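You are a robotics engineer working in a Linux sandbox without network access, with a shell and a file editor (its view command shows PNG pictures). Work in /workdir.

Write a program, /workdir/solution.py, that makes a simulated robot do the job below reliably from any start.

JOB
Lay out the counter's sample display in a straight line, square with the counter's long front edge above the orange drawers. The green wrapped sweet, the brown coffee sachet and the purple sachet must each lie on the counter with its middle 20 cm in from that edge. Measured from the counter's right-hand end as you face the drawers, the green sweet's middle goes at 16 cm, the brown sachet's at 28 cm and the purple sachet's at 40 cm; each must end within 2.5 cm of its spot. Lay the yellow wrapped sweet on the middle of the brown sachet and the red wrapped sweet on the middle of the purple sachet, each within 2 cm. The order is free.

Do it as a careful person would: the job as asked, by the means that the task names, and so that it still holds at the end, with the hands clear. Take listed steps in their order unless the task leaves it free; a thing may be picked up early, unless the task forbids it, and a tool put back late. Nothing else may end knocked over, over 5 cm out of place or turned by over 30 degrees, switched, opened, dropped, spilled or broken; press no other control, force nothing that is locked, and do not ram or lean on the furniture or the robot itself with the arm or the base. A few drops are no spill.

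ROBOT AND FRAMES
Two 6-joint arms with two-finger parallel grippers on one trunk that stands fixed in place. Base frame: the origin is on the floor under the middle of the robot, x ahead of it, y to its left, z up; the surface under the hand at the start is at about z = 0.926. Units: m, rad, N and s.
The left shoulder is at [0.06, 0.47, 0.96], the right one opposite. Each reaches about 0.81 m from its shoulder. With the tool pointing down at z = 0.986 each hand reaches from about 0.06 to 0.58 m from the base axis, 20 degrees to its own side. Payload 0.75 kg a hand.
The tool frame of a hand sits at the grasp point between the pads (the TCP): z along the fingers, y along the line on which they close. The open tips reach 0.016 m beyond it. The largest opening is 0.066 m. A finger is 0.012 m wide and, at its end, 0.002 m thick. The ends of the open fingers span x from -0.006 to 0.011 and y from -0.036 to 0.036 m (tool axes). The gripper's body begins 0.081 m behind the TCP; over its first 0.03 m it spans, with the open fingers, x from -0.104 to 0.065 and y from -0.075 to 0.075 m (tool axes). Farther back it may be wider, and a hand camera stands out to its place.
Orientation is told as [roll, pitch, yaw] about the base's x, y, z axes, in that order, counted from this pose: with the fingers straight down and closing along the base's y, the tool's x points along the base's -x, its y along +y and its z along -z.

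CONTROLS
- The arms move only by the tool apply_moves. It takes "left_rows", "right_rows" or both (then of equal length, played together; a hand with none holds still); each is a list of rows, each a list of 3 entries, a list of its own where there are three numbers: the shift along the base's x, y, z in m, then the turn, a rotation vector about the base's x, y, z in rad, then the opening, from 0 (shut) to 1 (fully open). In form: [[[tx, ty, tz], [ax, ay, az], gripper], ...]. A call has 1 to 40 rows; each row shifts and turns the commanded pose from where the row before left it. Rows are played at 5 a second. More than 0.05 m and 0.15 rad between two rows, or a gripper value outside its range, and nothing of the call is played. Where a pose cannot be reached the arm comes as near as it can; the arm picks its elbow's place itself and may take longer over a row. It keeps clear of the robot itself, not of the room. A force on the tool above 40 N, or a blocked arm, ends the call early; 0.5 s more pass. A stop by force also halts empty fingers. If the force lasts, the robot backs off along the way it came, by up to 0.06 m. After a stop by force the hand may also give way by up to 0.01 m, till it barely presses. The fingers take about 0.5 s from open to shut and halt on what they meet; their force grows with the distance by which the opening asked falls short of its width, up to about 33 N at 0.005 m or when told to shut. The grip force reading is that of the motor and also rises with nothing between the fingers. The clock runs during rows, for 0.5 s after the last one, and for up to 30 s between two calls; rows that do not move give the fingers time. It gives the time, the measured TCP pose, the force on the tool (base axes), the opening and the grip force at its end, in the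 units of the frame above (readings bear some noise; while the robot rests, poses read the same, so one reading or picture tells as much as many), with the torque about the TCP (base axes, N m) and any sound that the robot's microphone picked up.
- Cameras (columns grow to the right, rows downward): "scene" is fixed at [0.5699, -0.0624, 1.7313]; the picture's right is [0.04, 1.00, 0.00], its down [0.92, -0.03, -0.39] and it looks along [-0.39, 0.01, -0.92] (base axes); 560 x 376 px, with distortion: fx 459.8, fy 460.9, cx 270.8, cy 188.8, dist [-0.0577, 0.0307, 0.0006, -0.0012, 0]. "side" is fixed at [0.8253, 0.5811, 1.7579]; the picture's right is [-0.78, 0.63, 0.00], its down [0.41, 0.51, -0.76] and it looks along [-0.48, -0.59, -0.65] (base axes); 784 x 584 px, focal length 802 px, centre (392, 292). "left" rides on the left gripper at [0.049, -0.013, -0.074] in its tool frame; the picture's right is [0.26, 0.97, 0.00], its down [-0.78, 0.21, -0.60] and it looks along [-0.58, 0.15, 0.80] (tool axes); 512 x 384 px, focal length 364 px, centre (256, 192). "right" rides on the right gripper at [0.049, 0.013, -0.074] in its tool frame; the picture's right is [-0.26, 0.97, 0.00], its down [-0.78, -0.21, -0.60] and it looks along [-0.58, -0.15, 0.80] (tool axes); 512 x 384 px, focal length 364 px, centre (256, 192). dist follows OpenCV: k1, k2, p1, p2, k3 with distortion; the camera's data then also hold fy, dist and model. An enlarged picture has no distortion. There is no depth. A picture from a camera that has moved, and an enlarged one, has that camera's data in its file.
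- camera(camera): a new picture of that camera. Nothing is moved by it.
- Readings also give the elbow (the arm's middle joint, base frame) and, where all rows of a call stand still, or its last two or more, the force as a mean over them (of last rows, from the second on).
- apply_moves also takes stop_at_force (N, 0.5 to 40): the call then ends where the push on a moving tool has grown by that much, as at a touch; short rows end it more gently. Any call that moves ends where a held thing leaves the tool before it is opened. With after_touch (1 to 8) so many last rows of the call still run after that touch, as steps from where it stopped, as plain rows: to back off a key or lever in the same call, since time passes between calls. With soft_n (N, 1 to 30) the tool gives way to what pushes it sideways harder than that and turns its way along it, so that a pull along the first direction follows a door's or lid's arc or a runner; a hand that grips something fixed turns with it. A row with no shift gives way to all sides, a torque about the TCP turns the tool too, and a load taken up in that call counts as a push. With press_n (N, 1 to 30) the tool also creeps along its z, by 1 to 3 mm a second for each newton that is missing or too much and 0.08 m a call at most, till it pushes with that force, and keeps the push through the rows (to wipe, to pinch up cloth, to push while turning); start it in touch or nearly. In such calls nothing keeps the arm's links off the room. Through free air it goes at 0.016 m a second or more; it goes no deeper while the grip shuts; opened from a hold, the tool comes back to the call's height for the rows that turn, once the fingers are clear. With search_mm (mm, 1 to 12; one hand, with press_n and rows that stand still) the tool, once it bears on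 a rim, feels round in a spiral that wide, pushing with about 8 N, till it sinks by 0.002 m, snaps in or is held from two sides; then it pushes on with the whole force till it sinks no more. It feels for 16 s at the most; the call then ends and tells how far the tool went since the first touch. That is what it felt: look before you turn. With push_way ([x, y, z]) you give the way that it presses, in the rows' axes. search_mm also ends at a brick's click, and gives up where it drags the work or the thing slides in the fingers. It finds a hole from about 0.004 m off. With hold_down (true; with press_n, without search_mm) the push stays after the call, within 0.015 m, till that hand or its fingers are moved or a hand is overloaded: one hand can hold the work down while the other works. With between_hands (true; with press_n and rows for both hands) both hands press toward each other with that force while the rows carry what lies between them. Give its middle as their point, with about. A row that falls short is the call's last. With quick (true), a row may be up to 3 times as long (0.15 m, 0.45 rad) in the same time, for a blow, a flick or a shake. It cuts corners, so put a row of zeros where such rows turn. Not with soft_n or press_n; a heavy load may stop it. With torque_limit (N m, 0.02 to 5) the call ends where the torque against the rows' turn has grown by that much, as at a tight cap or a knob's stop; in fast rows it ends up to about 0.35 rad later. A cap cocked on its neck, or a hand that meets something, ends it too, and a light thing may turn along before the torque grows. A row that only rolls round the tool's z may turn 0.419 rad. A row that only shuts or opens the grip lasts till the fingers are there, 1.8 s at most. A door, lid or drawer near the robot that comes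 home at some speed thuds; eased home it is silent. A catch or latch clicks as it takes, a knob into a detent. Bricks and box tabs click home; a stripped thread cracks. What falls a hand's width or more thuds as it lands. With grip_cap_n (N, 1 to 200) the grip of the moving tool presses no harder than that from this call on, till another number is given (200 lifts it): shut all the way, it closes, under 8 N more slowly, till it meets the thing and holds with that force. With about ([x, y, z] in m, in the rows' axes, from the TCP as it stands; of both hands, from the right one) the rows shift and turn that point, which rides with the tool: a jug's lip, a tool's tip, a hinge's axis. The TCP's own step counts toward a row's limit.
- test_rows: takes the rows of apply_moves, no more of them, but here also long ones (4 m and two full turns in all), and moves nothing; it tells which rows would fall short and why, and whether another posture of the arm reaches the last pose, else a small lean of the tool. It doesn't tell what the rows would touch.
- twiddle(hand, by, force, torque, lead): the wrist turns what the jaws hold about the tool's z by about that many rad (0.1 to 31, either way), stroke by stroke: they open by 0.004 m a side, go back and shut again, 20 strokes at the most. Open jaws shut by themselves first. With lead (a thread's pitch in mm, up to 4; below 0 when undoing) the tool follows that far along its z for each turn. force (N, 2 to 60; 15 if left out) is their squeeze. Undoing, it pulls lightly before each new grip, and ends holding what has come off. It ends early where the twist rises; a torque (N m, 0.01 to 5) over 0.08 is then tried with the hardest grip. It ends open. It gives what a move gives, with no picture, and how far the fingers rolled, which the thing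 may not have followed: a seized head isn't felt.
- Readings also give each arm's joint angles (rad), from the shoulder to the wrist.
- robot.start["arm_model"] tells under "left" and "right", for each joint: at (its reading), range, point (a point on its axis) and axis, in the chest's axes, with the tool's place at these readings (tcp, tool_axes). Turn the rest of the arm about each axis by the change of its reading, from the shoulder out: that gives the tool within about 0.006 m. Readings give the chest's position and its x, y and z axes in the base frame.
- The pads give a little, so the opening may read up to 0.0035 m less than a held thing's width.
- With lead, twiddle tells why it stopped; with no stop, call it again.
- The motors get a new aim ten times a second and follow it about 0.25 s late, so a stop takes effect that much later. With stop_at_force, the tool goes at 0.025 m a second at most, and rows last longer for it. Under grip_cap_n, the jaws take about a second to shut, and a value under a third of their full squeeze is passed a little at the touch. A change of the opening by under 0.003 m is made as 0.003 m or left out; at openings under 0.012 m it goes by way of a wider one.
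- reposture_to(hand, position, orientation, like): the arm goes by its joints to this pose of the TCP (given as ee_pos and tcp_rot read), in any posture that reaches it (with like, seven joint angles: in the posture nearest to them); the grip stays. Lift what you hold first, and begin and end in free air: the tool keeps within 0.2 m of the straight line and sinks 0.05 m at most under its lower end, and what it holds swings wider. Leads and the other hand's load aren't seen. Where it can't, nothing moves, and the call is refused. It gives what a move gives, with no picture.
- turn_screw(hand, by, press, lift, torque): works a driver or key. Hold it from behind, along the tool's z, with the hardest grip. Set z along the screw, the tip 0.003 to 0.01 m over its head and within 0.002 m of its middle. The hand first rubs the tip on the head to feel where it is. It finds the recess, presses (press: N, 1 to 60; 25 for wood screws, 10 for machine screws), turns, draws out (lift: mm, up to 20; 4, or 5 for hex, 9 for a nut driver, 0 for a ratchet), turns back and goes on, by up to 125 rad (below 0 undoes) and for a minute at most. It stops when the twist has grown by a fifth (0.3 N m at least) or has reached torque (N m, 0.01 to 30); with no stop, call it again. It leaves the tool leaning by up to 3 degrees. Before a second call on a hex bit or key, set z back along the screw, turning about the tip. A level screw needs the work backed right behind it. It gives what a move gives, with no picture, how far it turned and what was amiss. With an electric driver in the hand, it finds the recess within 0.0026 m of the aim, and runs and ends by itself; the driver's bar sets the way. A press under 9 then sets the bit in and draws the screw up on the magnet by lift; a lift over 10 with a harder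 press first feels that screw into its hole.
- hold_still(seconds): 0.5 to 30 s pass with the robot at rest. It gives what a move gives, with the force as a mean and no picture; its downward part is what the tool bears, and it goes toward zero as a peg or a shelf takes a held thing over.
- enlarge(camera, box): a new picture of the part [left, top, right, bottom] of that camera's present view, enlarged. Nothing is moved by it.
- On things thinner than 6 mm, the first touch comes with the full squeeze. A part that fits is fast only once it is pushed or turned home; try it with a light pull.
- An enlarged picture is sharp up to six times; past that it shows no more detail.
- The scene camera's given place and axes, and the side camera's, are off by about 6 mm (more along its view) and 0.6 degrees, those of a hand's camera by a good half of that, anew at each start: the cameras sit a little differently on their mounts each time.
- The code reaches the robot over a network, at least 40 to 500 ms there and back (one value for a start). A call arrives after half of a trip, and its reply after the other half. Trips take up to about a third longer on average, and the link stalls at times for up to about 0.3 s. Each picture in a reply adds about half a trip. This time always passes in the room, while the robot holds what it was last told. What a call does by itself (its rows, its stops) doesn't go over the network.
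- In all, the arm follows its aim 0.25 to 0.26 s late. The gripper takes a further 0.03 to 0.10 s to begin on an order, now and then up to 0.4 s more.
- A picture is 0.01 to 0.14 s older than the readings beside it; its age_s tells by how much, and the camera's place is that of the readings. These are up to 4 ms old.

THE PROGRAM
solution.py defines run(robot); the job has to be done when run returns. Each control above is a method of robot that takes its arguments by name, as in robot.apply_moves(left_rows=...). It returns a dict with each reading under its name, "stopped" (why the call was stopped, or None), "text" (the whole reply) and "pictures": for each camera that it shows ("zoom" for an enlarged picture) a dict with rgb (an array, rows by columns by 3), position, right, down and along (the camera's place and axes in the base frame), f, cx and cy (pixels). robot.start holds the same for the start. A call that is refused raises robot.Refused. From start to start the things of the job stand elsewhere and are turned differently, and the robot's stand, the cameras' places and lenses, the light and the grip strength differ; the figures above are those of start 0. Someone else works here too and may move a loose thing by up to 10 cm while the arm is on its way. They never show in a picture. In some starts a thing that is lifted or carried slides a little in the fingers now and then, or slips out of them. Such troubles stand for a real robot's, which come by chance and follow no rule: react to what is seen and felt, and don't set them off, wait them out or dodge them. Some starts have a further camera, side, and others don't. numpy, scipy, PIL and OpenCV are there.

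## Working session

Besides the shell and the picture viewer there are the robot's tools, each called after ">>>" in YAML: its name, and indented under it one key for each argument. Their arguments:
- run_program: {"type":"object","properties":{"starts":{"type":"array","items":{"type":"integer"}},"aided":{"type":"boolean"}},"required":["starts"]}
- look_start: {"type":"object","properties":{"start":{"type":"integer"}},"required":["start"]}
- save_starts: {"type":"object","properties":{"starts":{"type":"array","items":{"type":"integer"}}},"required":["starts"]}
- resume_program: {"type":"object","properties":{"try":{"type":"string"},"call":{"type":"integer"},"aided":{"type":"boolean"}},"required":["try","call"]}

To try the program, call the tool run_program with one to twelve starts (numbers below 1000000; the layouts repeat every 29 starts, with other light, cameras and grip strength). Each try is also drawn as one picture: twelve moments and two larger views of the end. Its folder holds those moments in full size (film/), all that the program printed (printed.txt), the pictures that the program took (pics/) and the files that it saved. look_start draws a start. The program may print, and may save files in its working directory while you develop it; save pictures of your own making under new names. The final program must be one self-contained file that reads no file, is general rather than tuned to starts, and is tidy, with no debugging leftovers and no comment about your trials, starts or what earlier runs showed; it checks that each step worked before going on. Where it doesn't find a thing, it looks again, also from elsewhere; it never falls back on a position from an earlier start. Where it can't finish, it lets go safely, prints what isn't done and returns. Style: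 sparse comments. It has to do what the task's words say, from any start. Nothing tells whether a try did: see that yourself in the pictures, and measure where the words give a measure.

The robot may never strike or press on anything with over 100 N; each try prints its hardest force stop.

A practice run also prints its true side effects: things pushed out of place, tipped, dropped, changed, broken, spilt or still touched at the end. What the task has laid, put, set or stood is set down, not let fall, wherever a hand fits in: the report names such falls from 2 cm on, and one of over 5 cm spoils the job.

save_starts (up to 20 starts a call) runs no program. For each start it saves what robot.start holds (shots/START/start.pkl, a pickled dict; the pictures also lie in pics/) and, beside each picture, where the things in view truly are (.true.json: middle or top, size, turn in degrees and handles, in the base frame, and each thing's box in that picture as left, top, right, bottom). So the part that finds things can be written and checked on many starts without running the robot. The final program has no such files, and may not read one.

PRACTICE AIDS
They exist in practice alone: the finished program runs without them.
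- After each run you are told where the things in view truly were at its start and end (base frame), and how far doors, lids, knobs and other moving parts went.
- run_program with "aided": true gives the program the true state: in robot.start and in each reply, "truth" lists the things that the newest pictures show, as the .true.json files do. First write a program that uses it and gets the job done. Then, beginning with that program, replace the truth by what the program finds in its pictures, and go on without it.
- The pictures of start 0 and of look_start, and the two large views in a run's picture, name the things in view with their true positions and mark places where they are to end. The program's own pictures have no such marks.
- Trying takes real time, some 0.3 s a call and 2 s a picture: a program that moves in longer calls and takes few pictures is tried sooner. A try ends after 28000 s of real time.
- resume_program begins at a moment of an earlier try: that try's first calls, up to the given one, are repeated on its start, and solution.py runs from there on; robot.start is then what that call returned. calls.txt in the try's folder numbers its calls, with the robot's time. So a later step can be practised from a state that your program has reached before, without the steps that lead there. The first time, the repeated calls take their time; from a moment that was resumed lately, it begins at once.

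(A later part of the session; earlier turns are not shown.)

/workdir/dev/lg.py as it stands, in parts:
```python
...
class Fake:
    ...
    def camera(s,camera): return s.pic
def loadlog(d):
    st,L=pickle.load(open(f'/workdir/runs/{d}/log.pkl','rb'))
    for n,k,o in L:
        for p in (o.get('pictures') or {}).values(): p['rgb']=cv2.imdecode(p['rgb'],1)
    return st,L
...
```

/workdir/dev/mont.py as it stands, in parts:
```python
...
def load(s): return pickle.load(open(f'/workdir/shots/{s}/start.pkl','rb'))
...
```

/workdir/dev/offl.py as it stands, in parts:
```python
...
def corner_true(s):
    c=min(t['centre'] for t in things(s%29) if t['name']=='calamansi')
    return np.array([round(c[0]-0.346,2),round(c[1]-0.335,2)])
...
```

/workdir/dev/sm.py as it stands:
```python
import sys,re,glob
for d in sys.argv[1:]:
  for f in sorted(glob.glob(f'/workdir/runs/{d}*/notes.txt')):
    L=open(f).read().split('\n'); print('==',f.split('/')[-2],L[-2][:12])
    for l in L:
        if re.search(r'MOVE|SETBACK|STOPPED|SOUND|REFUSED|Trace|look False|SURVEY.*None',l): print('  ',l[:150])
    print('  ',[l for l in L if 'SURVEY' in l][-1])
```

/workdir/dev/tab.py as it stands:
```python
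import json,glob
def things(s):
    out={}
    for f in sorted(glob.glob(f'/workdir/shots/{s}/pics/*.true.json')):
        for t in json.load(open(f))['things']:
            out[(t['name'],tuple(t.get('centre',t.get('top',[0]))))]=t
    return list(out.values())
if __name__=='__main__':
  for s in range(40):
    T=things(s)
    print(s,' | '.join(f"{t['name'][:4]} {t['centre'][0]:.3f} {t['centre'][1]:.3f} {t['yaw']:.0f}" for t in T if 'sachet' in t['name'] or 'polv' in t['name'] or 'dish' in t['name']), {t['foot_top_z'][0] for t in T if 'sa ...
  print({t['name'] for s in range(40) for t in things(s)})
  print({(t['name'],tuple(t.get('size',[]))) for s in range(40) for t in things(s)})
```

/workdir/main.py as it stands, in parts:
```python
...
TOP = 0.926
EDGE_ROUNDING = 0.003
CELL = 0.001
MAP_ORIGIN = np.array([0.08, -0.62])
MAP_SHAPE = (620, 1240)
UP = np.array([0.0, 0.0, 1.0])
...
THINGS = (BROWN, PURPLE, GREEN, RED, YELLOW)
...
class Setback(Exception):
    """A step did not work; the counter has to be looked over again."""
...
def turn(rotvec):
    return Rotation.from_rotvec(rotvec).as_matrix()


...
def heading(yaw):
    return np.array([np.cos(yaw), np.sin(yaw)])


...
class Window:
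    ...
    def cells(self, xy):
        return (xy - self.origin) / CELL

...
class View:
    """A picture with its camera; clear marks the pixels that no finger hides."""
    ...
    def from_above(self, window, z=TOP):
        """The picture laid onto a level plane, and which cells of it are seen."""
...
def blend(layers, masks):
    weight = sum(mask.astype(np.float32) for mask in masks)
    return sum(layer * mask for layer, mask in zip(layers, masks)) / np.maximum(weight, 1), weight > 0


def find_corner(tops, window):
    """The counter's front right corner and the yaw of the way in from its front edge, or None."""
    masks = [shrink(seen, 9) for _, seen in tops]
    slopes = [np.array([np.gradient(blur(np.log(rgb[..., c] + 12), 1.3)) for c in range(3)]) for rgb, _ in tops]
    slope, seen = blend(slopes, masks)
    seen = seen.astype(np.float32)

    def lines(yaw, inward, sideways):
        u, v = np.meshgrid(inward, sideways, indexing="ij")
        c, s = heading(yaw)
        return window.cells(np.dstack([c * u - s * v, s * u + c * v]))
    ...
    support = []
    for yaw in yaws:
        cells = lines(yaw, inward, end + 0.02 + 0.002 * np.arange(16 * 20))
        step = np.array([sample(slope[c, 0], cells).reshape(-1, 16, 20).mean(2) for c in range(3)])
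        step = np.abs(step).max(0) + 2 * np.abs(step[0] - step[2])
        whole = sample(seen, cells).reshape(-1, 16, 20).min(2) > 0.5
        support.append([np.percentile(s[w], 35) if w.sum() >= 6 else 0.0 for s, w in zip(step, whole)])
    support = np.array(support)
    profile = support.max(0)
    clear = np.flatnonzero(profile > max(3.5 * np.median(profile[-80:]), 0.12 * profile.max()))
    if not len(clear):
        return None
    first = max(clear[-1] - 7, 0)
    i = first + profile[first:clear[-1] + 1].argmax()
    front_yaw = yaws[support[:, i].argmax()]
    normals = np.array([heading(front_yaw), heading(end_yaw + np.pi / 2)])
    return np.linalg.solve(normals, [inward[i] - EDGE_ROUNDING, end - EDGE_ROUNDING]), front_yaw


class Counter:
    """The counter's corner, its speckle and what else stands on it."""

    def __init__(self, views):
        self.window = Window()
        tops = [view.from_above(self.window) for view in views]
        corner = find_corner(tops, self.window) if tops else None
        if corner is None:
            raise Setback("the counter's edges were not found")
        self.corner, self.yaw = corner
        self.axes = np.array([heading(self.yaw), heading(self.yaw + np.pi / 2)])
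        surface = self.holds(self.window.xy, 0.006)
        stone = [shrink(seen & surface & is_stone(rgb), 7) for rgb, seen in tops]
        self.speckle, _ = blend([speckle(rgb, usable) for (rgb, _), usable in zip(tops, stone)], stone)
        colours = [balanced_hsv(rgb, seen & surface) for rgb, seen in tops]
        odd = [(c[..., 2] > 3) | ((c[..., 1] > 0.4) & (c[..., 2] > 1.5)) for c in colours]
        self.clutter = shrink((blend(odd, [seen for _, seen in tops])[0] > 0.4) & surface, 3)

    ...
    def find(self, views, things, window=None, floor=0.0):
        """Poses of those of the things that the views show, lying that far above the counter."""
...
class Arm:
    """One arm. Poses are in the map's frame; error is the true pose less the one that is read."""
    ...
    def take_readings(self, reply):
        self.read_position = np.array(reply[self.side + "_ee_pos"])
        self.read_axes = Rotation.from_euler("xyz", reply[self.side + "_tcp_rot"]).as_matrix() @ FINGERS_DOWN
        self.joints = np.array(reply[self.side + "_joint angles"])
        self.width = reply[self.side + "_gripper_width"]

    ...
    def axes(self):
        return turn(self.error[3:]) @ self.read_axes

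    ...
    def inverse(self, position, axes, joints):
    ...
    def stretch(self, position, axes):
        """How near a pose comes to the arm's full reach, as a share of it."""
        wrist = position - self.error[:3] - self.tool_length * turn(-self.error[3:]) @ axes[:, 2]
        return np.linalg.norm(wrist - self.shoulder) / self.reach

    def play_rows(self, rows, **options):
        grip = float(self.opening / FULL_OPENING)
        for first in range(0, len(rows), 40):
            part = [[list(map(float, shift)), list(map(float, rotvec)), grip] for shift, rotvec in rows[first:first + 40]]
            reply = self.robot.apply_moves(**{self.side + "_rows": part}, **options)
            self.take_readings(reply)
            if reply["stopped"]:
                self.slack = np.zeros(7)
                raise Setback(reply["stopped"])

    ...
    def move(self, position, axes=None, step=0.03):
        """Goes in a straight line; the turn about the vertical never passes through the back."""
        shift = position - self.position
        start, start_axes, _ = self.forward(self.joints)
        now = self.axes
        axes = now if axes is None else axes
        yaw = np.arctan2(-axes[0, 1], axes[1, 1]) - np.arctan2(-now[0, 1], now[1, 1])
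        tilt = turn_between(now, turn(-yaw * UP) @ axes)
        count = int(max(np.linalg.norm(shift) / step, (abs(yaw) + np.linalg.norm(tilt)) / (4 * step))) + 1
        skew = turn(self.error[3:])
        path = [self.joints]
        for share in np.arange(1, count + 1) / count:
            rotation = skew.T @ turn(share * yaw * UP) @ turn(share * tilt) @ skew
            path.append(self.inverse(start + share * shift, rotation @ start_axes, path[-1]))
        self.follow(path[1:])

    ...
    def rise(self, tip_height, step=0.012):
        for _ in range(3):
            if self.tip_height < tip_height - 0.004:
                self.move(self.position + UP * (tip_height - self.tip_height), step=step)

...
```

```bash
cd /workdir && cut -c1-190 runs/010_start58/notes.txt | head -48; python3 dev/sm.py 010_start6 010_start59
```

```text
   3.0 #1   move [ 240. -560. 1116.] miss [ 0.5  2.3 -2.4] [-0.8 -0.3  0.1] r tip 171.1 w 65.9 F [-6.1  5.4 -6.1] g 0.0
   9.4 #2   move [ 100. -760. 1136.] miss [ 0.2 -3.5  0.4] [ 0.1 -0.4  0.1] r tip 194.2 w 65.9 F [ -0.7  11.6 -10.3] g 0.0
   9.4 #3 mount right [-1.8 -1.   0.3]
  13.0 #4   move [ 240.  560. 1116.] miss [ 1.1 -1.5 -2.5] [ 1.  -0.  -0.1] l tip 170.9 w 65.9 F [-6.  -4.6 -7.7] g 0.2
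  19.4 #5   move [ 100.  760. 1136.] miss [ 0.7  5.4 -0.2] [ 0.2 -0.2 -0.3] l tip 193.6 w 65.9 F [ -0.4 -10.7 -10.4] g 0.0
  19.4 #6 mount left [-0.5 -1.  -2.5]
  19.4 #14 SURVEY b(219.4 416.7 0) p(56.3 472.5 0) g(48.6 371.3 88) r(122.1 159.4 89) y(67.6 264.5 90)
  19.4 #14 MOVE brown sachet left yaw -0 lean 31 roll -9 cost 3.8 from (440.5 79.5 -0) to (421.0 -57.1 -0)
  31.6 #15   move [ 363.6   79.5 1004.4] miss [ 2.1 -0.8  0.9] [-0.7 -0.5  0.2] l tip 60.6 w 65.9 F [-7.  14.6 -3.5] g 0.0
  31.6 #16   look True [-9.8 11.2 -3.4] [-2.2  2.1  2.2] tip 55.9
  33.7 #17   move [400.2  79.5 984.4] miss [-1.4 -2.2  2.5] [-0.6 -0.5 -0.3] l tip 42.2 w 65.9 F [-9.6 13.8 -3.6] g 0.0
  33.7 #18   look True [-9.3 11.3 -3.4] [-2.4  2.1  2.1] tip 42.1
  33.7 #18   find b(440.5 79.5 0)
  35.9 #19   move [436.9  79.5 961.4] miss [ 1.6 -1.1  0.6] [-0.3 -0.2 -0.4] l tip 17.4 w 65.9 F [-11.2  14.3  -1.7] g 0.1
  35.9 #20   look True [-9.6 11.  -2.7] [-2.4  2.2  2.4] tip 18.0
  35.9 #20   find b(437.5 79.5 0)
  37.3 #21   move [436.9  79.5 956.4] miss [ 2.3 -0.4 -1.3] [ 0.1 -0.2 -0.1] l tip 10.7 w 65.9 F [ 1.6 -2.9  5.2] g 0.1
  38.5 #22   move [436.9  79.5 949.5] miss [1.2 0.2 1.3] [-0.  0.  0.] l tip 6.4 w 65.9 F [ 3.9 -4.3  3.9] g 0.0
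  39.5 #23   move [436.9  79.5 947.4] miss [ 0.3  1.4 -2.4] [ 0.2 -0.1 -0.1] l tip 0.5 w 65.9 F [ 2.4 -2.7  4.7] g 0.0
  43.7 #26   grip (0.0,) {'grip_cap_n': 5.0} l tip 0.2 w 53.0 F [0.1 1.9 0.2] g 2.9
  44.9 #27   move [436.8  80.9 959.6] miss [ 0.   0.  -0.4]  l tip 14.7 w 53.0 F [ 0.5  1.7 -8.7] g 3.6
  47.3 #28   move [417.4 -55.3 963.1] miss [ 1.4 -0.7 -4.6] [ 0.3  0.4 -0.1] l tip 10.9 w 53.0 F [-13.2  28.6  -6. ] g 3.0
  47.3 #29   look False [-9.6 11.  -2.7] [-2.4  2.2  2.4] tip 10.9
  48.5 #30   move [417.4 -55.3 953.4] miss [ 1.6 -0.3 -2.8] [0.4 0.1 0. ] l tip 3.0 w 53.0 F [ 17.  -31.3   2.4] g 3.0
  50.9 #32   grip (0.066,) {} l tip 6.6 w 65.9 F [-9.3 19.7 -6.3] g 0.1
  52.7 #33   move [418.8 -56.7 988.7] miss [-4.   2.  -7.9]  l tip 32.1 w 65.9 F [-13.9  26.5  -6.5] g 0.1
  53.7 #34   move [414.8 -54.7 988.7] miss [ 0.  -0.2 -1.7]  l tip 38.3 w 65.9 F [ 4.1 -7.6  5.3] g 0.2
  60.1 #35   move [ 240. -560. 1116.] miss [ 0.7 -5.6  0.4] [-0.6 -0.1 -0.4] r tip 174.1 w 65.9 F [-1.7 -0.7  4.9] g 0.0
  60.1 #35 SETBACK a pose is beyond the left arm's reach
  60.1 #35 SETBACK a pose is beyond the left arm's reach
  60.1 #35 SETBACK a pose is beyond the left arm's reach
  60.1 #35 SETBACK a pose is beyond the left arm's reach
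  60.1 #35 SETBACK a pose is beyond the left arm's reach
  60.1 #35 SETBACK a pose is beyond the left arm's reach
  60.1 #35 SETBACK a pose is beyond the left arm's reach
  60.1 #35 SETBACK a pose is beyond the left arm's reach
  60.1 #35 SETBACK a pose is beyond the left arm's reach
  60.1 #35 SETBACK a pose is beyond the left arm's reach
  60.1 #35 SETBACK a pose is beyond the left arm's reach
  60.1 #35 SETBACK a pose is beyond the left arm's reach
  60.1 #35 SETBACK a pose is beyond the left arm's reach
  60.1 #35 SETBACK a pose is beyond the left arm's reach
  60.1 #35 SETBACK a pose is beyond the left arm's reach
  60.1 #35 SETBACK a pose is beyond the left arm's reach
  60.1 #35 SETBACK a pose is beyond the left arm's reach
  60.1 #35 SETBACK a pose is beyond the left arm's reach
  60.1 #35 SETBACK a pose is beyond the left arm's reach
  60.1 #35 SETBACK a pose is beyond the left arm's reach
== 010_start61  278.9 #171 
     18.4 #14 MOVE green sweet right yaw 89 lean 10 roll 0 cost 0.3 from (272.0 18.6 89) to (424.4 -182.7 -0)
     77.7 #44 MOVE brown sachet left yaw -0 lean 0 roll 0 cost 1.8 from (427.5 134.5 -0) to (290.1 17.8 -0)
    116.6 #70 MOVE brown sachet right yaw -0 lean 18 roll 0 cost 0.6 from (292.1 18.5 -0) to (424.8 -62.7 -0)
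    155.9 #96 MOVE purple sachet left yaw -0 lean 25 roll 0 cost 0.9 from (319.5 180.5 -0) to (425.2 57.3 -0)
    179.3 #110   look False [-5.8 -1.2  0.6] [-1.7 -0.3 -0.5] tip 15.0
    192.6 #120 MOVE red sweet right yaw 91 lean 31 roll -9 cost 2.5 from (313.9 -295.4 -89) to (427.5 58.5 90)
    233.8 #145 MOVE yellow sweet right yaw -92 lean 10 roll 0 cost 0.5 from (267.6 -166.3 88) to (422.5 -63.5 90)
    278.9 #171 SURVEY b(197.7 279.2 0) p(202.3 401.2 0) g(200.1 158.2 0) r(203.9 403.1 85) y(200.6 277.4 89)
== 010_start62  314.2 #168 
     21.4 #14 MOVE brown sachet right yaw -0 lean 31 roll 0 cost 2.7 from (369.5 44.5 -0) to (433.3 -64.3 -1)
     81.6 #40 MOVE purple sachet left yaw -0 lean 18 roll 0 cost 0.8 from (288.5 246.5 -0) to (434.7 55.7 -1)
    109.0 #54   look False [13.6  7.2  3. ] [ 3.2 -2.5 -2.6] tip 14.2
    124.0 #64 MOVE green sweet right yaw -90 lean 0 roll 0 cost 0.0 from (260.5 -52.2 -90) to (431.9 -184.3 -1)
    169.8 #89 MOVE red sweet right yaw 89 lean 31 roll -5 cost 1.9 from (324.0 -248.6 89) to (429.5 53.5 89)
    216.7 #114 MOVE yellow sweet right yaw -90 lean 10 roll 0 cost 0.5 from (259.5 -159.5 90) to (434.3 -65.0 89)
    269.9 #141 MOVE yellow sweet right yaw 85 lean 10 roll 0 cost 0.4 from (427.3 -73.5 85) to (434.5 -65.5 89)
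    314.2 #168 SURVEY b(200.9 279.2 -0) p(194.9 396.8 1) g(195.6 157.3 -0) r(189.1 396.0 86) y(196.3 279.7 89)
== 010_start64  274.5 #182 
     19.9 #14 MOVE brown sachet left yaw -0 lean 10 roll 0 cost 2.3 from (407.5 61.5 -0) to (298.0 -0.1 -0)
     70.2 #42 MOVE brown sachet right yaw 0 lean 10 roll 0 cost 0.6 from (295.4 -0.5 0) to (432.9 -80.2 -0)
    108.3 #69 MOVE purple sachet left yaw -0 lean 18 roll 0 cost 0.8 from (356.5 217.5 -0) to (433.0 39.8 -0)
    145.1 #95 MOVE green sweet right yaw -90 lean 0 roll 0 cost 0.0 from (262.5 -113.5 90) to (432.8 -200.2 -0)
    153.4 #99 SETBACK the green sweet is not where it was
    158.5 #104 MOVE green sweet right yaw -90 lean 0 roll 0 cost 0.0 from (290.5 -164.5 -90) to (432.8 -200.2 -0)
    196.9 #130 MOVE red sweet right yaw 89 lean 31 roll -9 cost 2.5 from (431.0 -287.5 89) to (431.5 40.5 90)
    237.4 #156 MOVE yellow sweet right yaw 89 lean 10 roll 0 cost 0.6 from (278.0 -242.5 89) to (433.5 -81.5 90)
    260.4 #170   look False [  2.9 -10.6   3.3] [ 2.5  1.  -0.8] tip 28.1
    274.5 #182 SURVEY b(200.6 278.7 0) p(193.1 401.6 -1) g(197.7 158.4 -1) r(199.9 401.0 85) y(206.6 275.7 90)
== 010_start65  211.7 #145 
     18.9 #14 MOVE brown sachet right yaw -0 lean 25 roll 0 cost 1.0 from (350.5 10.5 -0) to (417.0 -71.0 -0)
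     67.7 #43 MOVE purple sachet left yaw -0 lean 18 roll 0 cost 0.7 from (285.5 166.5 -0) to (417.0 49.0 -0)
     99.5 #67 MOVE red sweet right yaw 89 lean 31 roll -9 cost 2.3 from (270.0 -299.6 89) to (415.0 50.2 90)
    136.6 #92 MOVE yellow sweet right yaw -90 lean 10 roll 0 cost 0.4 from (362.5 -181.5 -90) to (415.5 -71.5 -0)
    172.6 #118 MOVE green sweet right yaw -90 lean 0 roll 0 cost 0.0 from (277.5 -45.5 90) to (417.0 -191.0 -0)
    211.7 #145 SURVEY b(198.2 279.6 1) p(197.5 401.5 -0) g(202.4 160.5 -2) r(204.4 405.0 86) y(203.8 280.5 0)
== 010_start59  277.4 #192 
     19.2 #13 MOVE green sweet right yaw 89 lean 18 roll 0 cost 1.7 from (350.0 7.4 89) to (283.1 -32.8 0)
     70.2 #40 MOVE brown sachet left yaw -0 lean 31 roll -5 cost 1.8 from (422.4 128.5 -0) to (418.1 -12.2 0)
    102.5 #64 MOVE purple sachet left yaw 0 lean 10 roll 0 cost 0.3 from (280.5 216.5 0) to (417.5 107.8 0)
    133.5 #88 MOVE red sweet right yaw 90 lean 31 roll 0 cost 2.7 from (349.5 -100.5 90) to (282.8 42.2 0)
    172.0 #114 MOVE green sweet right yaw -0 lean 0 roll 0 cost 0.0 from (283.5 -34.5 -0) to (418.6 -132.2 0)
    205.9 #140 MOVE red sweet left yaw 1 lean 0 roll 0 cost 0.2 from (285.5 41.1 1) to (413.5 108.5 90)
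    241.6 #165 MOVE yellow sweet right yaw 90 lean 25 roll 0 cost 0.9 from (342.5 -194.5 -90) to (417.4 -11.9 90)
    277.4 #192 SURVEY b(199.2 280.1 -2) p(196.0 400.7 -0) g(199.9 158.7 -0) r(193.0 397.7 90) y(203.2 277.9 89)
```

View /workdir/runs/010_start58/film.png

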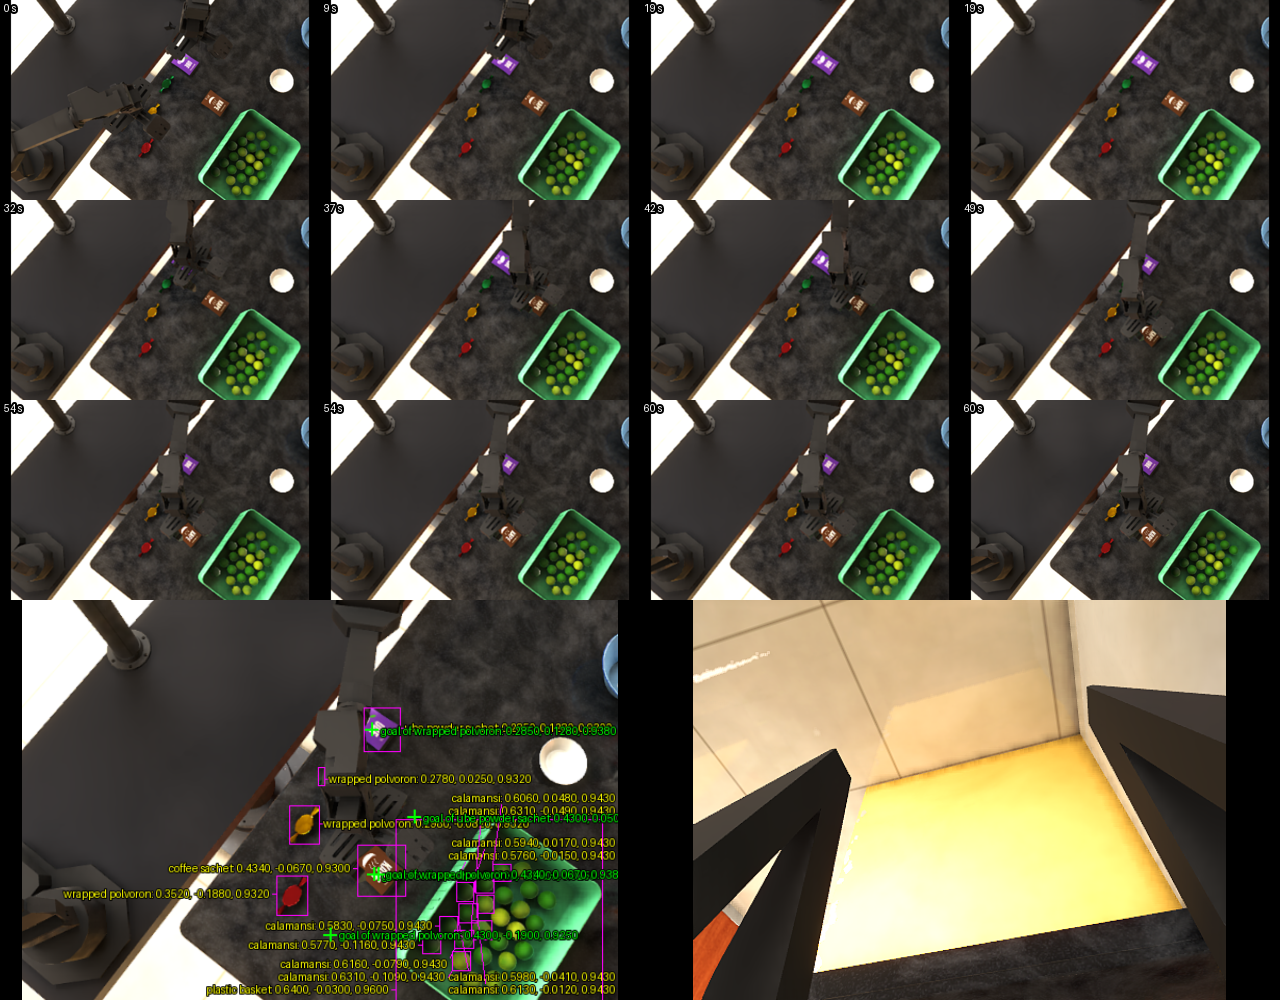

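```bash
cd /workdir && cat dev/offl.py; cat dev/lg.py; ls runs
```

```text
import sys,time,pickle; sys.path.insert(0,'/workdir'); sys.path.insert(0,'/workdir/dev')
from main import *
import main
from tab import things
np.set_printoptions(precision=1,suppress=True,linewidth=200)
def corner_true(s):
    c=min(t['centre'] for t in things(s%29) if t['name']=='calamansi')
    return np.array([round(c[0]-0.346,2),round(c[1]-0.335,2)])
if __name__=='__main__':
 for run,ss in (('006',[0, 3, 5, 6, 8, 9, 10, 11, 12, 13, 14, 21]),('005',[1,2,7,4])):
  for s in ss:
    L=pickle.load(open(f'runs/{run}_start{s}/log.pkl','rb')); t=time.time()
    V=[View(o['pictures']['zoom']) for n,k,o in L if n=='enlarge']
    C=Counter(V); t1=time.time(); P=C.find(V,THINGS); t2=time.time()
    T=np.array([t['centre'][:2] for t in things(s) if 'sachet' in t['name'] or 'polv' in t['name']])-corner_true(s)
    E=[]
    for th,p in P.items():
        l=(p[:2]-C.corner)@C.axes.T; e=l-T[np.linalg.norm(T-l,axis=1).argmin()]; E.append(f"{th.name[:1]} {e[0]*1000:.0f},{e[1]*1000:.0f},{np.degrees(p[2]-C.yaw):.0f}")
    print(s,(C.corner-corner_true(s))*1000,'%.1f'%np.degrees(C.yaw),' | '.join(E),'t %.1f %.1f'%(t1-t,t2-t1))
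import sys,pickle; sys.path.insert(0,'/workdir'); sys.path.insert(0,'/workdir/dev')
from main import *
import main
np.set_printoptions(precision=1,suppress=True,linewidth=200)
class Fake:
    Refused=Exception
    def __init__(s,start): s.start=start; s.pic=None
    def camera(s,camera): return s.pic
def loadlog(d):
    st,L=pickle.load(open(f'/workdir/runs/{d}/log.pkl','rb'))
    for n,k,o in L:
        for p in (o.get('pictures') or {}).values(): p['rgb']=cv2.imdecode(p['rgb'],1)
    return st,L
def slacks(d):
    st,L=pickle.load(open(f'/workdir/runs/{d}/log.pkl','rb'))
    out={'left':[],'right':[]}
    arms={s:Arm(Fake(st),s) for s in out}
    cmd={s:(a.read_position.copy(),a.read_axes.copy()) for s,a in arms.items()}
    for i,(n,k,o) in enumerate(L):
        if n!='apply_moves': continue
        s='left' if 'left_rows' in k else 'right'; a=arms[s]; q0=a.joints
        p,R=cmd[s]
        for sh,rv,g in k[s+'_rows']: p=p+sh; R=turn(rv)@R
        a.take_readings(o)
        if o['stopped']: p,R=a.read_position,a.read_axes
        cmd[s]=(p,R)
        fp,fR,J=a.forward(a.joints)
        try: qc=a.inverse(fp+(p-a.read_position),R@a.read_axes.T@fR,a.joints)
        except Setback: continue
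        W=np.r_[o[s+'_ft_force'],o[s+'_moment']]
        out[s].append(dict(i=i+1,q=a.joints,dq=a.joints-q0,slack=qc-a.joints,tau=J.T@W,fk=fp-a.read_position,p=a.read_position,stretch=a.stretch(a.read_position,a.read_axes)))
    return out
if __name__=='__main__':
    S=slacks(sys.argv[1]); 
    for r in S[sys.argv[2]][int(sys.argv[3]):int(sys.argv[4])]:
        k=[0,1,3,4,5,6]
        print(r['i'],'%.2f'%r['stretch'],'dq',(r['dq'][k]*1000).round().astype(int),'slack',r['slack'][k]*1000,'tau',np.array2string(r['tau'][k],precision=2),'fk',r['fk']*1000)
003_start3
004_start0
005_start1
005_start2
005_start4
005_start7
006_start0
006_start10
006_start11
006_start12
006_start13
006_start14
006_start21
006_start3
006_start5
006_start6
006_start8
006_start9
007_start2
008_start2
008_start3
008_start5
008_start6
009_start21
009_start5
010_start58
010_start59
010_start61
010_start62
010_start64
010_start65
```

```bash
cd /workdir && cat > dev/edge.py <<'E'
import sys; sys.path.insert(0,'/workdir/dev')
from lg import *
from offl import corner_true, things
import re
def views(d):
    try: st,L=loadlog(d)
    except Exception: L=pickle.load(open(f'/workdir/runs/{d}/log.pkl','rb'))
    V=[]
    for n,k,o in L:
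        if n=='enlarge': V.append(View(o['pictures']['zoom']))
        elif V: break
    return V
if __name__=='__main__':
  rows=[]
  for d in sys.argv[1:]:
    V=views(d); C=Counter(V); P=C.find(V,THINGS); s=int(d.split('start')[1])%29
    T=np.array([t['centre'][:2] for t in things(s) if 'sachet' in t['name'] or 'polv' in t['name']])-corner_true(s)
    E=[]
    for th,p in P.items():
        l=(p[:2]-C.corner)@C.axes.T; E.append(l-T[np.linalg.norm(T-l,axis=1).argmin()])
    print(d,np.mean(E,0)*1000)
    tops=[v.from_above(C.window) for v in V]
    rgb,_=blend([np.moveaxis(r,-1,0) for r,_ in tops],[s for _,s in tops]); rgb=np.moveaxis(rgb,0,-1)
    im=(255*(rgb/255).clip(0,1)**0.6).astype(np.uint8).copy()
    a=C.window.cells(C.corner); 
    for t in np.arange(0,0.8,0.05):
        p=C.window.cells(C.corner+t*C.axes[1]); cv2.circle(im,(int(round(p[1])),int(round(p[0]))),1,(255,0,0),-1)
    r=int(a[0]); rows.append(im[r-70:r+50,180:1140])
  im=np.vstack(rows); cv2.imwrite('/workdir/out/a.png',cv2.resize(im,None,fx=1.5,fy=1.5)[...,::-1])
E
python3 dev/edge.py 010_start65 010_start64 010_start62 010_start58 005_start7
```

```text
010_start65 [13.5 -2.7]
010_start64 [3.5 1. ]
010_start62 [ 3.3 -1.3]
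010_start58 [-0.  -4.3]
005_start7 [1.1 1.8]
```

View /workdir/out/a.png

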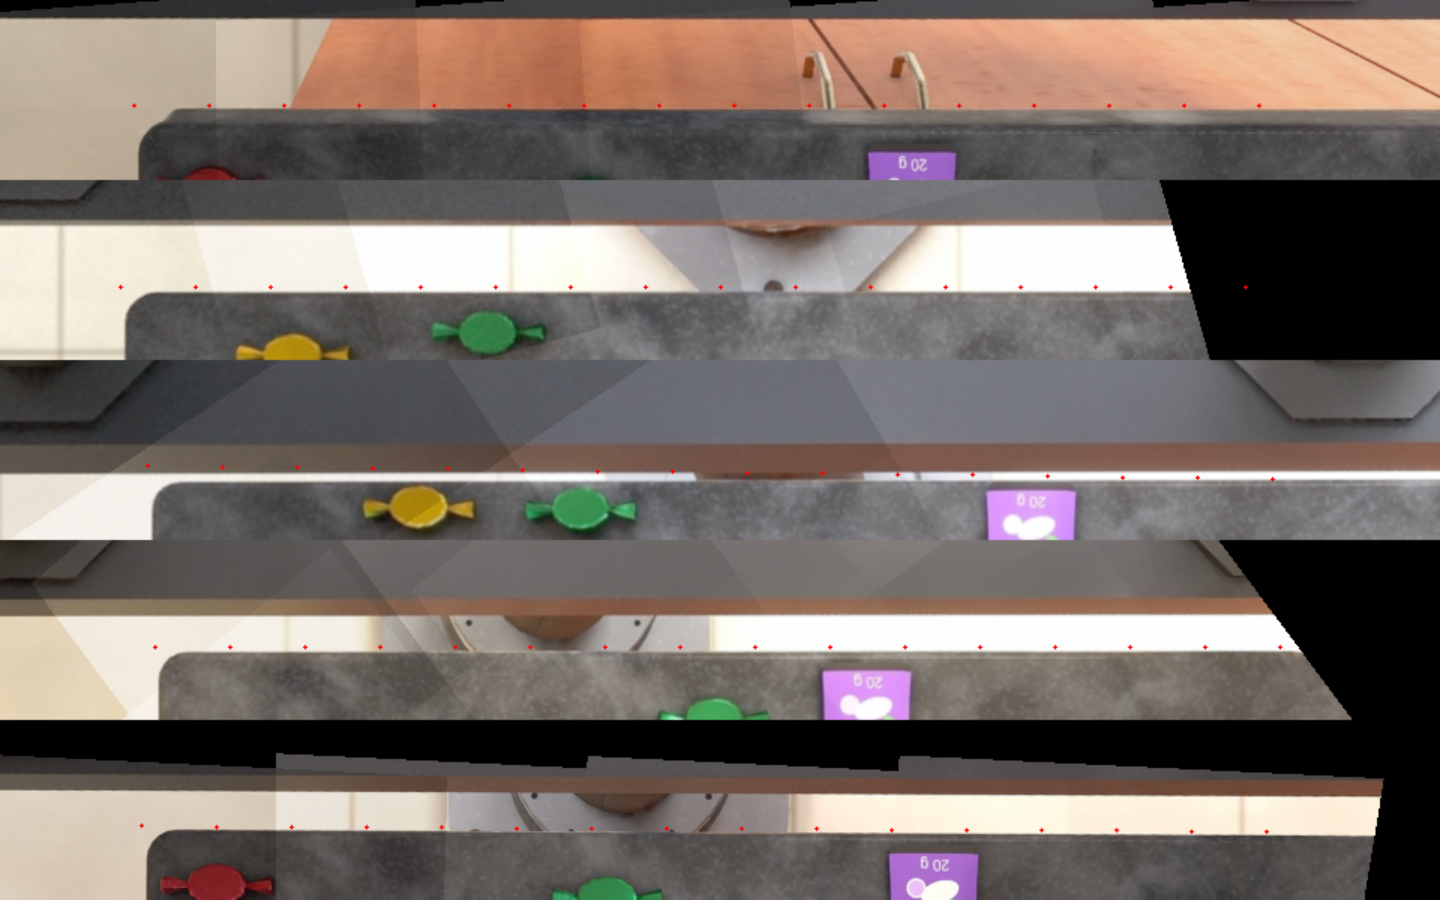

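```bash
cd /workdir && python3 - <<'E'
import sys,pickle,glob; sys.path.insert(0,'dev')
import numpy as np
np.set_printoptions(precision=2,suppress=True)
from offl import corner_true
for s in range(40):
    st=pickle.load(open(f'shots/{s}/start.pkl','rb')); p=st['pictures']
    print(s,corner_true(s),np.array(p['scene']['position']),np.array(p['scene']['along']),p['scene']['rgb'].shape,'%.0f'%p['scene']['f'],np.array(p['side']['position']) if 'side' in p else '')
for s in (58,59,61,62,64,65):
    st=pickle.load(open(f'runs/010_start{s}/log.pkl','rb'))[0]; p=st['pictures']
    print(s,corner_true(s),np.array(p['scene']['position']),np.array(p['scene']['along']),p['scene']['rgb'].shape,'%.0f'%p['scene']['f'],np.array(p['side']['position']) if 'side' in p else '')
E
```

```text
0 [ 0.2 -0.3] [ 0.6 -0.1  1.7] [-0.4  0.  -0.9] (376, 560, 3) 460 [0.8 0.6 1.8]
1 [ 0.2 -0.3] [0.4 0.1 1.8] [-0.2 -0.1 -1. ] (376, 560, 3) 461 [ 0.8 -0.4  1.9]
2 [ 0.2 -0.3] [0.2 0.  2.2] [ 0.1 -0.  -1. ] (376, 560, 3) 485 [ 0.9 -0.8  1.7]
3 [ 0.2 -0.3] [0.  0.2 2. ] [ 0.2 -0.  -1. ] (376, 560, 3) 400 [0.4 1.  1.6]
4 [ 0.2 -0.3] [0.2 0.3 2.1] [ 0.1 -0.3 -0.9] (376, 560, 3) 485 [ 0.8 -0.2  1.6]
5 [ 0.3 -0.3] [ 0.4 -0.   1.8] [-0.2  0.  -1. ] (376, 560, 3) 430 [ 1.1 -0.4  1.7]
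6 [ 0.2 -0.3] [ 0.4 -0.3  2.2] [-0.   0.2 -1. ] (376, 560, 3) 485 [ 0.8 -0.4  1.6]
7 [ 0.2 -0.3] [ 0.4 -0.1  1.8] [-0.2  0.  -1. ] (376, 560, 3) 462 [ 0.7 -0.5  1.4]
8 [ 0.2 -0.2] [0.6 0.1 1.8] [-0.4 -0.1 -0.9] (376, 560, 3) 452 [ 1.3 -0.   1.7]
9 [ 0.2 -0.3] [0.4 0.1 2.1] [-0.1 -0.2 -1. ] (376, 560, 3) 485 [0.1 0.9 1.7]
10 [ 0.2 -0.3] [0.4 0.4 2.1] [-0.1 -0.4 -0.9] (376, 560, 3) 485 [ 0.9 -0.1  1.5]
11 [ 0.3 -0.3] [0.5 0.3 1.8] [-0.2 -0.3 -0.9] (376, 560, 3) 417 [ 0.6 -0.5  1.6]
12 [ 0.2 -0.3] [0.4 0.1 1.8] [-0.2 -0.2 -1. ] (376, 560, 3) 485 [ 0.9 -0.4  1.5]
13 [ 0.3 -0.3] [0.5 0.1 2. ] [-0.2 -0.2 -1. ] (376, 560, 3) 485 [0.9 0.5 1.7]
14 [ 0.2 -0.3] [0.4 0.2 1.8] [-0.2 -0.2 -0.9] (376, 560, 3) 359 [ 0.8 -0.3  1.5]
15 [ 0.2 -0.3] [0.2 0.3 2.2] [-0.  -0.2 -1. ] (376, 560, 3) 485 [0.9 0.1 1.5]
16 [ 0.2 -0.3] [0.2 0.  1.9] [ 0.1 -0.1 -1. ] (376, 560, 3) 453 [1.  0.2 1.9]
17 [ 0.2 -0.3] [0.4 0.1 1.8] [-0.2 -0.3 -0.9] (376, 560, 3) 434 [1.1 0.1 1.7]
18 [ 0.3 -0.3] [ 0.3 -0.3  1.9] [-0.   0.3 -1. ] (376, 560, 3) 457 [1.  0.1 1.5]
19 [ 0.2 -0.3] [0.4 0.2 2. ] [-0.1 -0.2 -1. ] (376, 560, 3) 485 [ 0.9 -0.3  1.6]
20 [ 0.3 -0.3] [0.5 0.  1.9] [-0.1 -0.1 -1. ] (376, 560, 3) 485 [ 0.8 -0.5  2. ]
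21 [ 0.3 -0.4] [0.5 0.1 2.1] [-0.2 -0.2 -0.9] (376, 560, 3) 485 [ 0.8 -0.5  2. ]
22 [ 0.3 -0.3] [0.4 0.3 2. ] [-0.1 -0.3 -0.9] (376, 560, 3) 485 [1.1 0.6 1.6]
23 [ 0.2 -0.4] [0.4 0.  1.8] [-0.1 -0.2 -1. ] (376, 560, 3) 452 [0.9 0.2 1.4]
24 [ 0.3 -0.3] [0.5 0.  2.2] [-0.2 -0.1 -1. ] (376, 560, 3) 485 [1.  0.4 1.8]
25 [ 0.2 -0.3] [0.4 0.1 1.9] [-0.1 -0.2 -1. ] (376, 560, 3) 442 [1.  0.1 1.5]
26 [ 0.2 -0.3] [0.4 0.2 2.2] [-0.2 -0.2 -1. ] (376, 560, 3) 485 [0.9 0.3 1.5]
27 [ 0.2 -0.3] [0.4 0.2 1.8] [-0.1 -0.3 -1. ] (376, 560, 3) 413 [ 0.8 -0.4  1.5]
28 [ 0.2 -0.3] [ 0.5 -0.   1.8] [-0.3 -0.1 -0.9] (376, 560, 3) 468 [-0.3 -0.4  1.5]
29 [ 0.2 -0.3] [ 0.4 -0.   1.8] [-0.2 -0.1 -1. ] (376, 560, 3) 429 [0.4 0.5 1.5]
30 [ 0.2 -0.3] [0.2 0.4 2. ] [ 0.1 -0.4 -0.9] (376, 560, 3) 485 [0.5 0.9 1.8]
31 [ 0.2 -0.3] [ 0.5 -0.1  1.8] [-0.3  0.1 -0.9] (376, 560, 3) 420 [ 1.1 -0.5  1.6]
32 [ 0.2 -0.3] [0.1 0.2 2. ] [ 0.2 -0.3 -0.9] (376, 560, 3) 485 [1.  0.5 1.7]
33 [ 0.2 -0.3] [ 0.4 -0.1  2.2] [-0.1  0.  -1. ] (376, 560, 3) 485 [0.8 0.1 1.6]
34 [ 0.3 -0.3] [ 0.4 -0.   2.2] [-0.1  0.  -1. ] (376, 560, 3) 485 [ 0.5 -0.5  1.6]
35 [ 0.2 -0.3] [0.2 0.2 2.2] [ 0.  -0.2 -1. ] (376, 560, 3) 485 [ 0.8 -0.2  1.6]
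36 [ 0.2 -0.3] [ 0.3 -0.   1.8] [-0.2 -0.  -1. ] (376, 560, 3) 412 [ 0.7 -0.4  1.5]
37 [ 0.2 -0.2] [0.6 0.  1.8] [-0.4  0.  -0.9] (376, 560, 3) 485 [0.7 0.6 1.5]
38 [ 0.2 -0.3] [0.5 0.1 1.8] [-0.2 -0.3 -0.9] (376, 560, 3) 485 [ 0.6 -0.7  2. ]
39 [ 0.2 -0.3] [0.5 0.3 2.1] [-0.2 -0.3 -0.9] (376, 560, 3) 485 [ 0.7 -0.2  1.6]
58 [ 0.2 -0.3] [ 0.4 -0.2  1.8] [-0.1  0.2 -1. ] (376, 560, 3) 478 [0.9 0.1 1.9]
59 [ 0.2 -0.3] [0.4 0.2 1.8] [-0.1 -0.3 -1. ] (376, 560, 3) 481 [1.  0.5 1.8]
61 [ 0.2 -0.3] [0.2 0.2 2.1] [ 0.1 -0.3 -0.9] (376, 560, 3) 485 [0.6 1.1 2. ]
62 [ 0.2 -0.3] [0.6 0.2 2.1] [-0.3 -0.2 -0.9] (376, 560, 3) 485 [ 0.6 -0.3  1.7]
64 [ 0.2 -0.3] [0.2 0.2 1.8] [ 0.1 -0.3 -1. ] (376, 560, 3) 375 [ 0.7 -0.6  1.5]
65 [ 0.2 -0.3] [-0.1 -0.1  2.1] [ 0.3  0.  -0.9] (376, 560, 3) 485 [ 0.7 -0.3  1.6]
```

```bash
cd /workdir && python3 - <<'E'
s=open('main.py').read()
s=s.replace('''EDGE_ROUNDING = 0.003
''','''EDGE_ROUNDING = 0.003
SLAB_THICKNESS = 0.04
''')
s=s.replace('''def find_corner(tops, window):
    """The counter's front right corner and the yaw of the way in from its front edge, or None."""
''','''def overhang(camera, yaw, offset):
    """How far the slab's outline lies outside an edge, seen from a camera that may look onto the slab's side."""
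    slant = (offset - camera[:2] @ heading(yaw)) / (camera[2] - TOP)
    return max(SLAB_THICKNESS * slant, -EDGE_ROUNDING)


def find_corner(tops, window, camera):
    """The counter's front right corner and the yaw of the way in from its front edge, or None."""
''')
old=s[s.index("    profile = support.max(0)\n"):s.index("class Counter:")]
new='''    best = support.max(0)
    clear = support > max(3.5 * np.median(best[-80:]), 0.12 * best.max())
    if not clear.any():
        return None
    last = np.flatnonzero(clear.any(0))[-1]
    band = slice(max(last - 14, 0), last + 1)
    k = ((support * clear)[:, band] ** 3).sum(1).argmax()
    last = np.flatnonzero(clear[k])[-1]
    first = max(last - 5 - int(max(overhang(camera, yaws[k], inward[last]), 0) / CELL), 0)
    edges = ((yaws[k], inward[first + support[k, first:last + 1].argmax()]), (end_yaw + np.pi / 2, end))
    offsets = [offset + overhang(camera, yaw, offset) for yaw, offset in edges]
    return np.linalg.solve([heading(yaw) for yaw, _ in edges], offsets), yaws[k]


'''
s=s.replace(old,new)
s=s.replace("find_corner(tops, self.window) if","find_corner(tops, self.window, views[0].position) if")
open('main.py','w').write(s)
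E
cat > dev/edge2.py <<'E'
import sys,glob,os; sys.path.insert(0,'/workdir/dev')
from edge import *
def old(d):
    L=pickle.load(open(f'/workdir/runs/{d}/log.pkl','rb'))
    if isinstance(L,tuple): return views(d)
    return [View(o['pictures']['zoom']) for n,k,o in L if n=='enlarge']
out=[]
for pat in sys.argv[1:]:
  for f in sorted(glob.glob(f'/workdir/runs/{pat}*/log.pkl')):
    d=f.split('/')[-2]
    V=old(d); C=Counter(V); P=C.find(V,THINGS); s=int(d.split('start')[1])%29
    T=np.array([t['centre'][:2] for t in things(s) if 'sachet' in t['name'] or 'polv' in t['name']])-corner_true(s)
    E=[]
    for th,p in P.items():
        l=(p[:2]-C.corner)@C.axes.T; E.append(l-T[np.linalg.norm(T-l,axis=1).argmin()])
    c=V[0].position; sl=(C.corner-c[:2])/(c[2]-TOP)
    out.append((sl[0],f"{d} slant {sl[0]:.2f} {sl[1]:.2f} err {np.median(E,0)*1000} sd {np.std(E,0)*1000} yaw {np.degrees(C.yaw):.1f} n {len(P)}"))
for _,l in sorted(out): print(l)
E
python3 dev/edge2.py 005 006 010
```

```text
006_start0 slant -0.43 -0.36 err [0.9 5.5] sd [1.1 2. ] yaw -0.3 n 5
006_start8 slant -0.42 -0.38 err [-0.5 -3.5] sd [0.3 1.4] yaw 0.0 n 5
010_start62 slant -0.32 -0.45 err [-1.6 -2.5] sd [0.9 1. ] yaw 0.1 n 5
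006_start14 slant -0.24 -0.59 err [-0.4 -3.3] sd [0.6 0.6] yaw -0.3 n 5
005_start1 slant -0.23 -0.42 err [0.5 0.1] sd [0.2 0.8] yaw -0.0 n 5
006_start11 slant -0.23 -0.64 err [ 1.  -0.5] sd [0.7 2.5] yaw 0.6 n 5
006_start12 slant -0.22 -0.52 err [0.8 0. ] sd [0.8 2. ] yaw 0.2 n 5
006_start13 slant -0.21 -0.42 err [ 0.4 -2.5] sd [0.8 1.1] yaw 0.4 n 5
006_start21 slant -0.19 -0.42 err [-0.4 -4.3] sd [0.4 0.5] yaw 0.1 n 5
010_start58 slant -0.18 -0.20 err [ 0.1 -3.8] sd [1. 1.] yaw -0.1 n 5
010_start59 slant -0.18 -0.59 err [ 1.  -3.1] sd [0.5 0.9] yaw 0.2 n 5
006_start9 slant -0.17 -0.43 err [ 1.5 -0.5] sd [0.5 0.8] yaw -0.0 n 5
006_start5 slant -0.16 -0.33 err [-0.3 -1.2] sd [0.3 1.7] yaw -0.4 n 5
005_start7 slant -0.16 -0.31 err [1.3 2.1] sd [0.5 1.4] yaw -0.3 n 5
006_start10 slant -0.14 -0.64 err [ 1.1 -2.6] sd [0.4 0.9] yaw 0.2 n 5
006_start6 slant -0.10 0.01 err [ 1.4 -1. ] sd [0.4 0.7] yaw 0.2 n 5
010_start64 slant -0.01 -0.58 err [0.9 0.5] sd [0.9 2.7] yaw 0.1 n 5
010_start61 slant 0.04 -0.51 err [-1.7 -2.3] sd [0.4 0.6] yaw -0.2 n 5
005_start2 slant 0.06 -0.29 err [-1.8  0.6] sd [0.2 0.8] yaw -0.3 n 5
005_start4 slant 0.07 -0.56 err [-2.6 -2.8] sd [0.3 0.6] yaw 0.4 n 5
006_start3 slant 0.17 -0.46 err [-4.3 -3.5] sd [0.9 0.7] yaw 0.5 n 5
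010_start65 slant 0.28 -0.22 err [-0.3 -2.5] sd [0.6 1.7] yaw -0.0 n 5
```

```bash
cd /workdir && python3 - <<'E'
s=open('main.py').read()
s=s.replace('''    def play_rows(self, rows, **options):
''','''    def within_reach(self, position, axes):
        """The position as it is read, drawn in level toward the shoulder if it lies too far out."""
        out = position - self.tool_length * axes[:, 2] - self.shoulder
        room = np.sqrt(max((0.99 * self.reach) ** 2 - out[2] ** 2, 0.0))
        return position - np.r_[out[:2], 0.0] * max(1 - room / np.linalg.norm(out[:2]), 0.0)

    def play_rows(self, rows, **options):
''')
s=s.replace('''            rotation = skew.T @ turn(share * yaw * UP) @ turn(share * tilt) @ skew
            path.append(self.inverse(start + share * shift, rotation @ start_axes, path[-1]))
''','''            next_axes = skew.T @ turn(share * yaw * UP) @ turn(share * tilt) @ skew @ start_axes
            path.append(self.inverse(self.within_reach(start + share * shift, next_axes), next_axes, path[-1]))
''')
open('main.py','w').write(s)
E
python3 - <<'E'
import sys; sys.path.insert(0,'/workdir/dev')
from lg import *
st,L=pickle.load(open('/workdir/runs/010_start58/log.pkl','rb'))
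a=Arm(Fake(st),'left')
for i in range(27,34):
    n,k,o=L[i]
    if n=='apply_moves':
        a.take_readings(o); print(i+1,'%.4f'%a.stretch(a.read_position,a.read_axes),np.round(a.joints,2).tolist())
print(np.array(st['arm_model']['left']['range']).round(2).tolist())
print(a.pivots.round(3).tolist(),a.reach)
class R(Fake):
    def apply_moves(s,**k): print(np.array([r[0] for r in k['left_rows']])*1000); raise Setback('x')
a.robot=R(st)
try: a.rise(0.07)
except Setback as e: print(e)
E
```

```text
28 0.9860 [1.09, 0.92, 0.0, 0.53, -0.43, 1.3, 1.02]
30 0.9818 [1.1, 0.91, 0.0, 0.58, -0.44, 1.26, 1.04]
31 0.9809 [1.1, 0.91, 0.0, 0.58, -0.44, 1.26, 1.05]
32 0.9833 [1.1, 0.91, 0.0, 0.57, -0.44, 1.27, 1.04]
33 0.9912 [1.1, 0.92, 0.0, 0.47, -0.43, 1.36, 1.01]
34 0.9945 [1.1, 0.94, 0.0, 0.41, -0.43, 1.4, 0.99]
[[-3.05, 3.05], [-1.82, 1.22], [0.0, 0.0], [0.03, 3.11], [-3.05, 3.05], [-1.83, 2.2], [-3.05, 3.05]]
[[0.06, 0.47, 0.912], [0.06, 0.47, 0.96], [0.06, 0.47, 0.96], [0.121, 0.365, 1.241], [0.22, 0.194, 1.273], [0.27, 0.109, 1.289], [0.269, 0.11, 1.184]] 0.6058227235375849
[[-2.7  7.6 21.5]
 [-4.4  4.1  8. ]
 [-1.9  3.7  8.7]
 [ 0.   0.   0. ]]
x
```

```bash
cd /workdir && cat main.py dev/dbg.py > solution.py
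```

```text
(no output)
```

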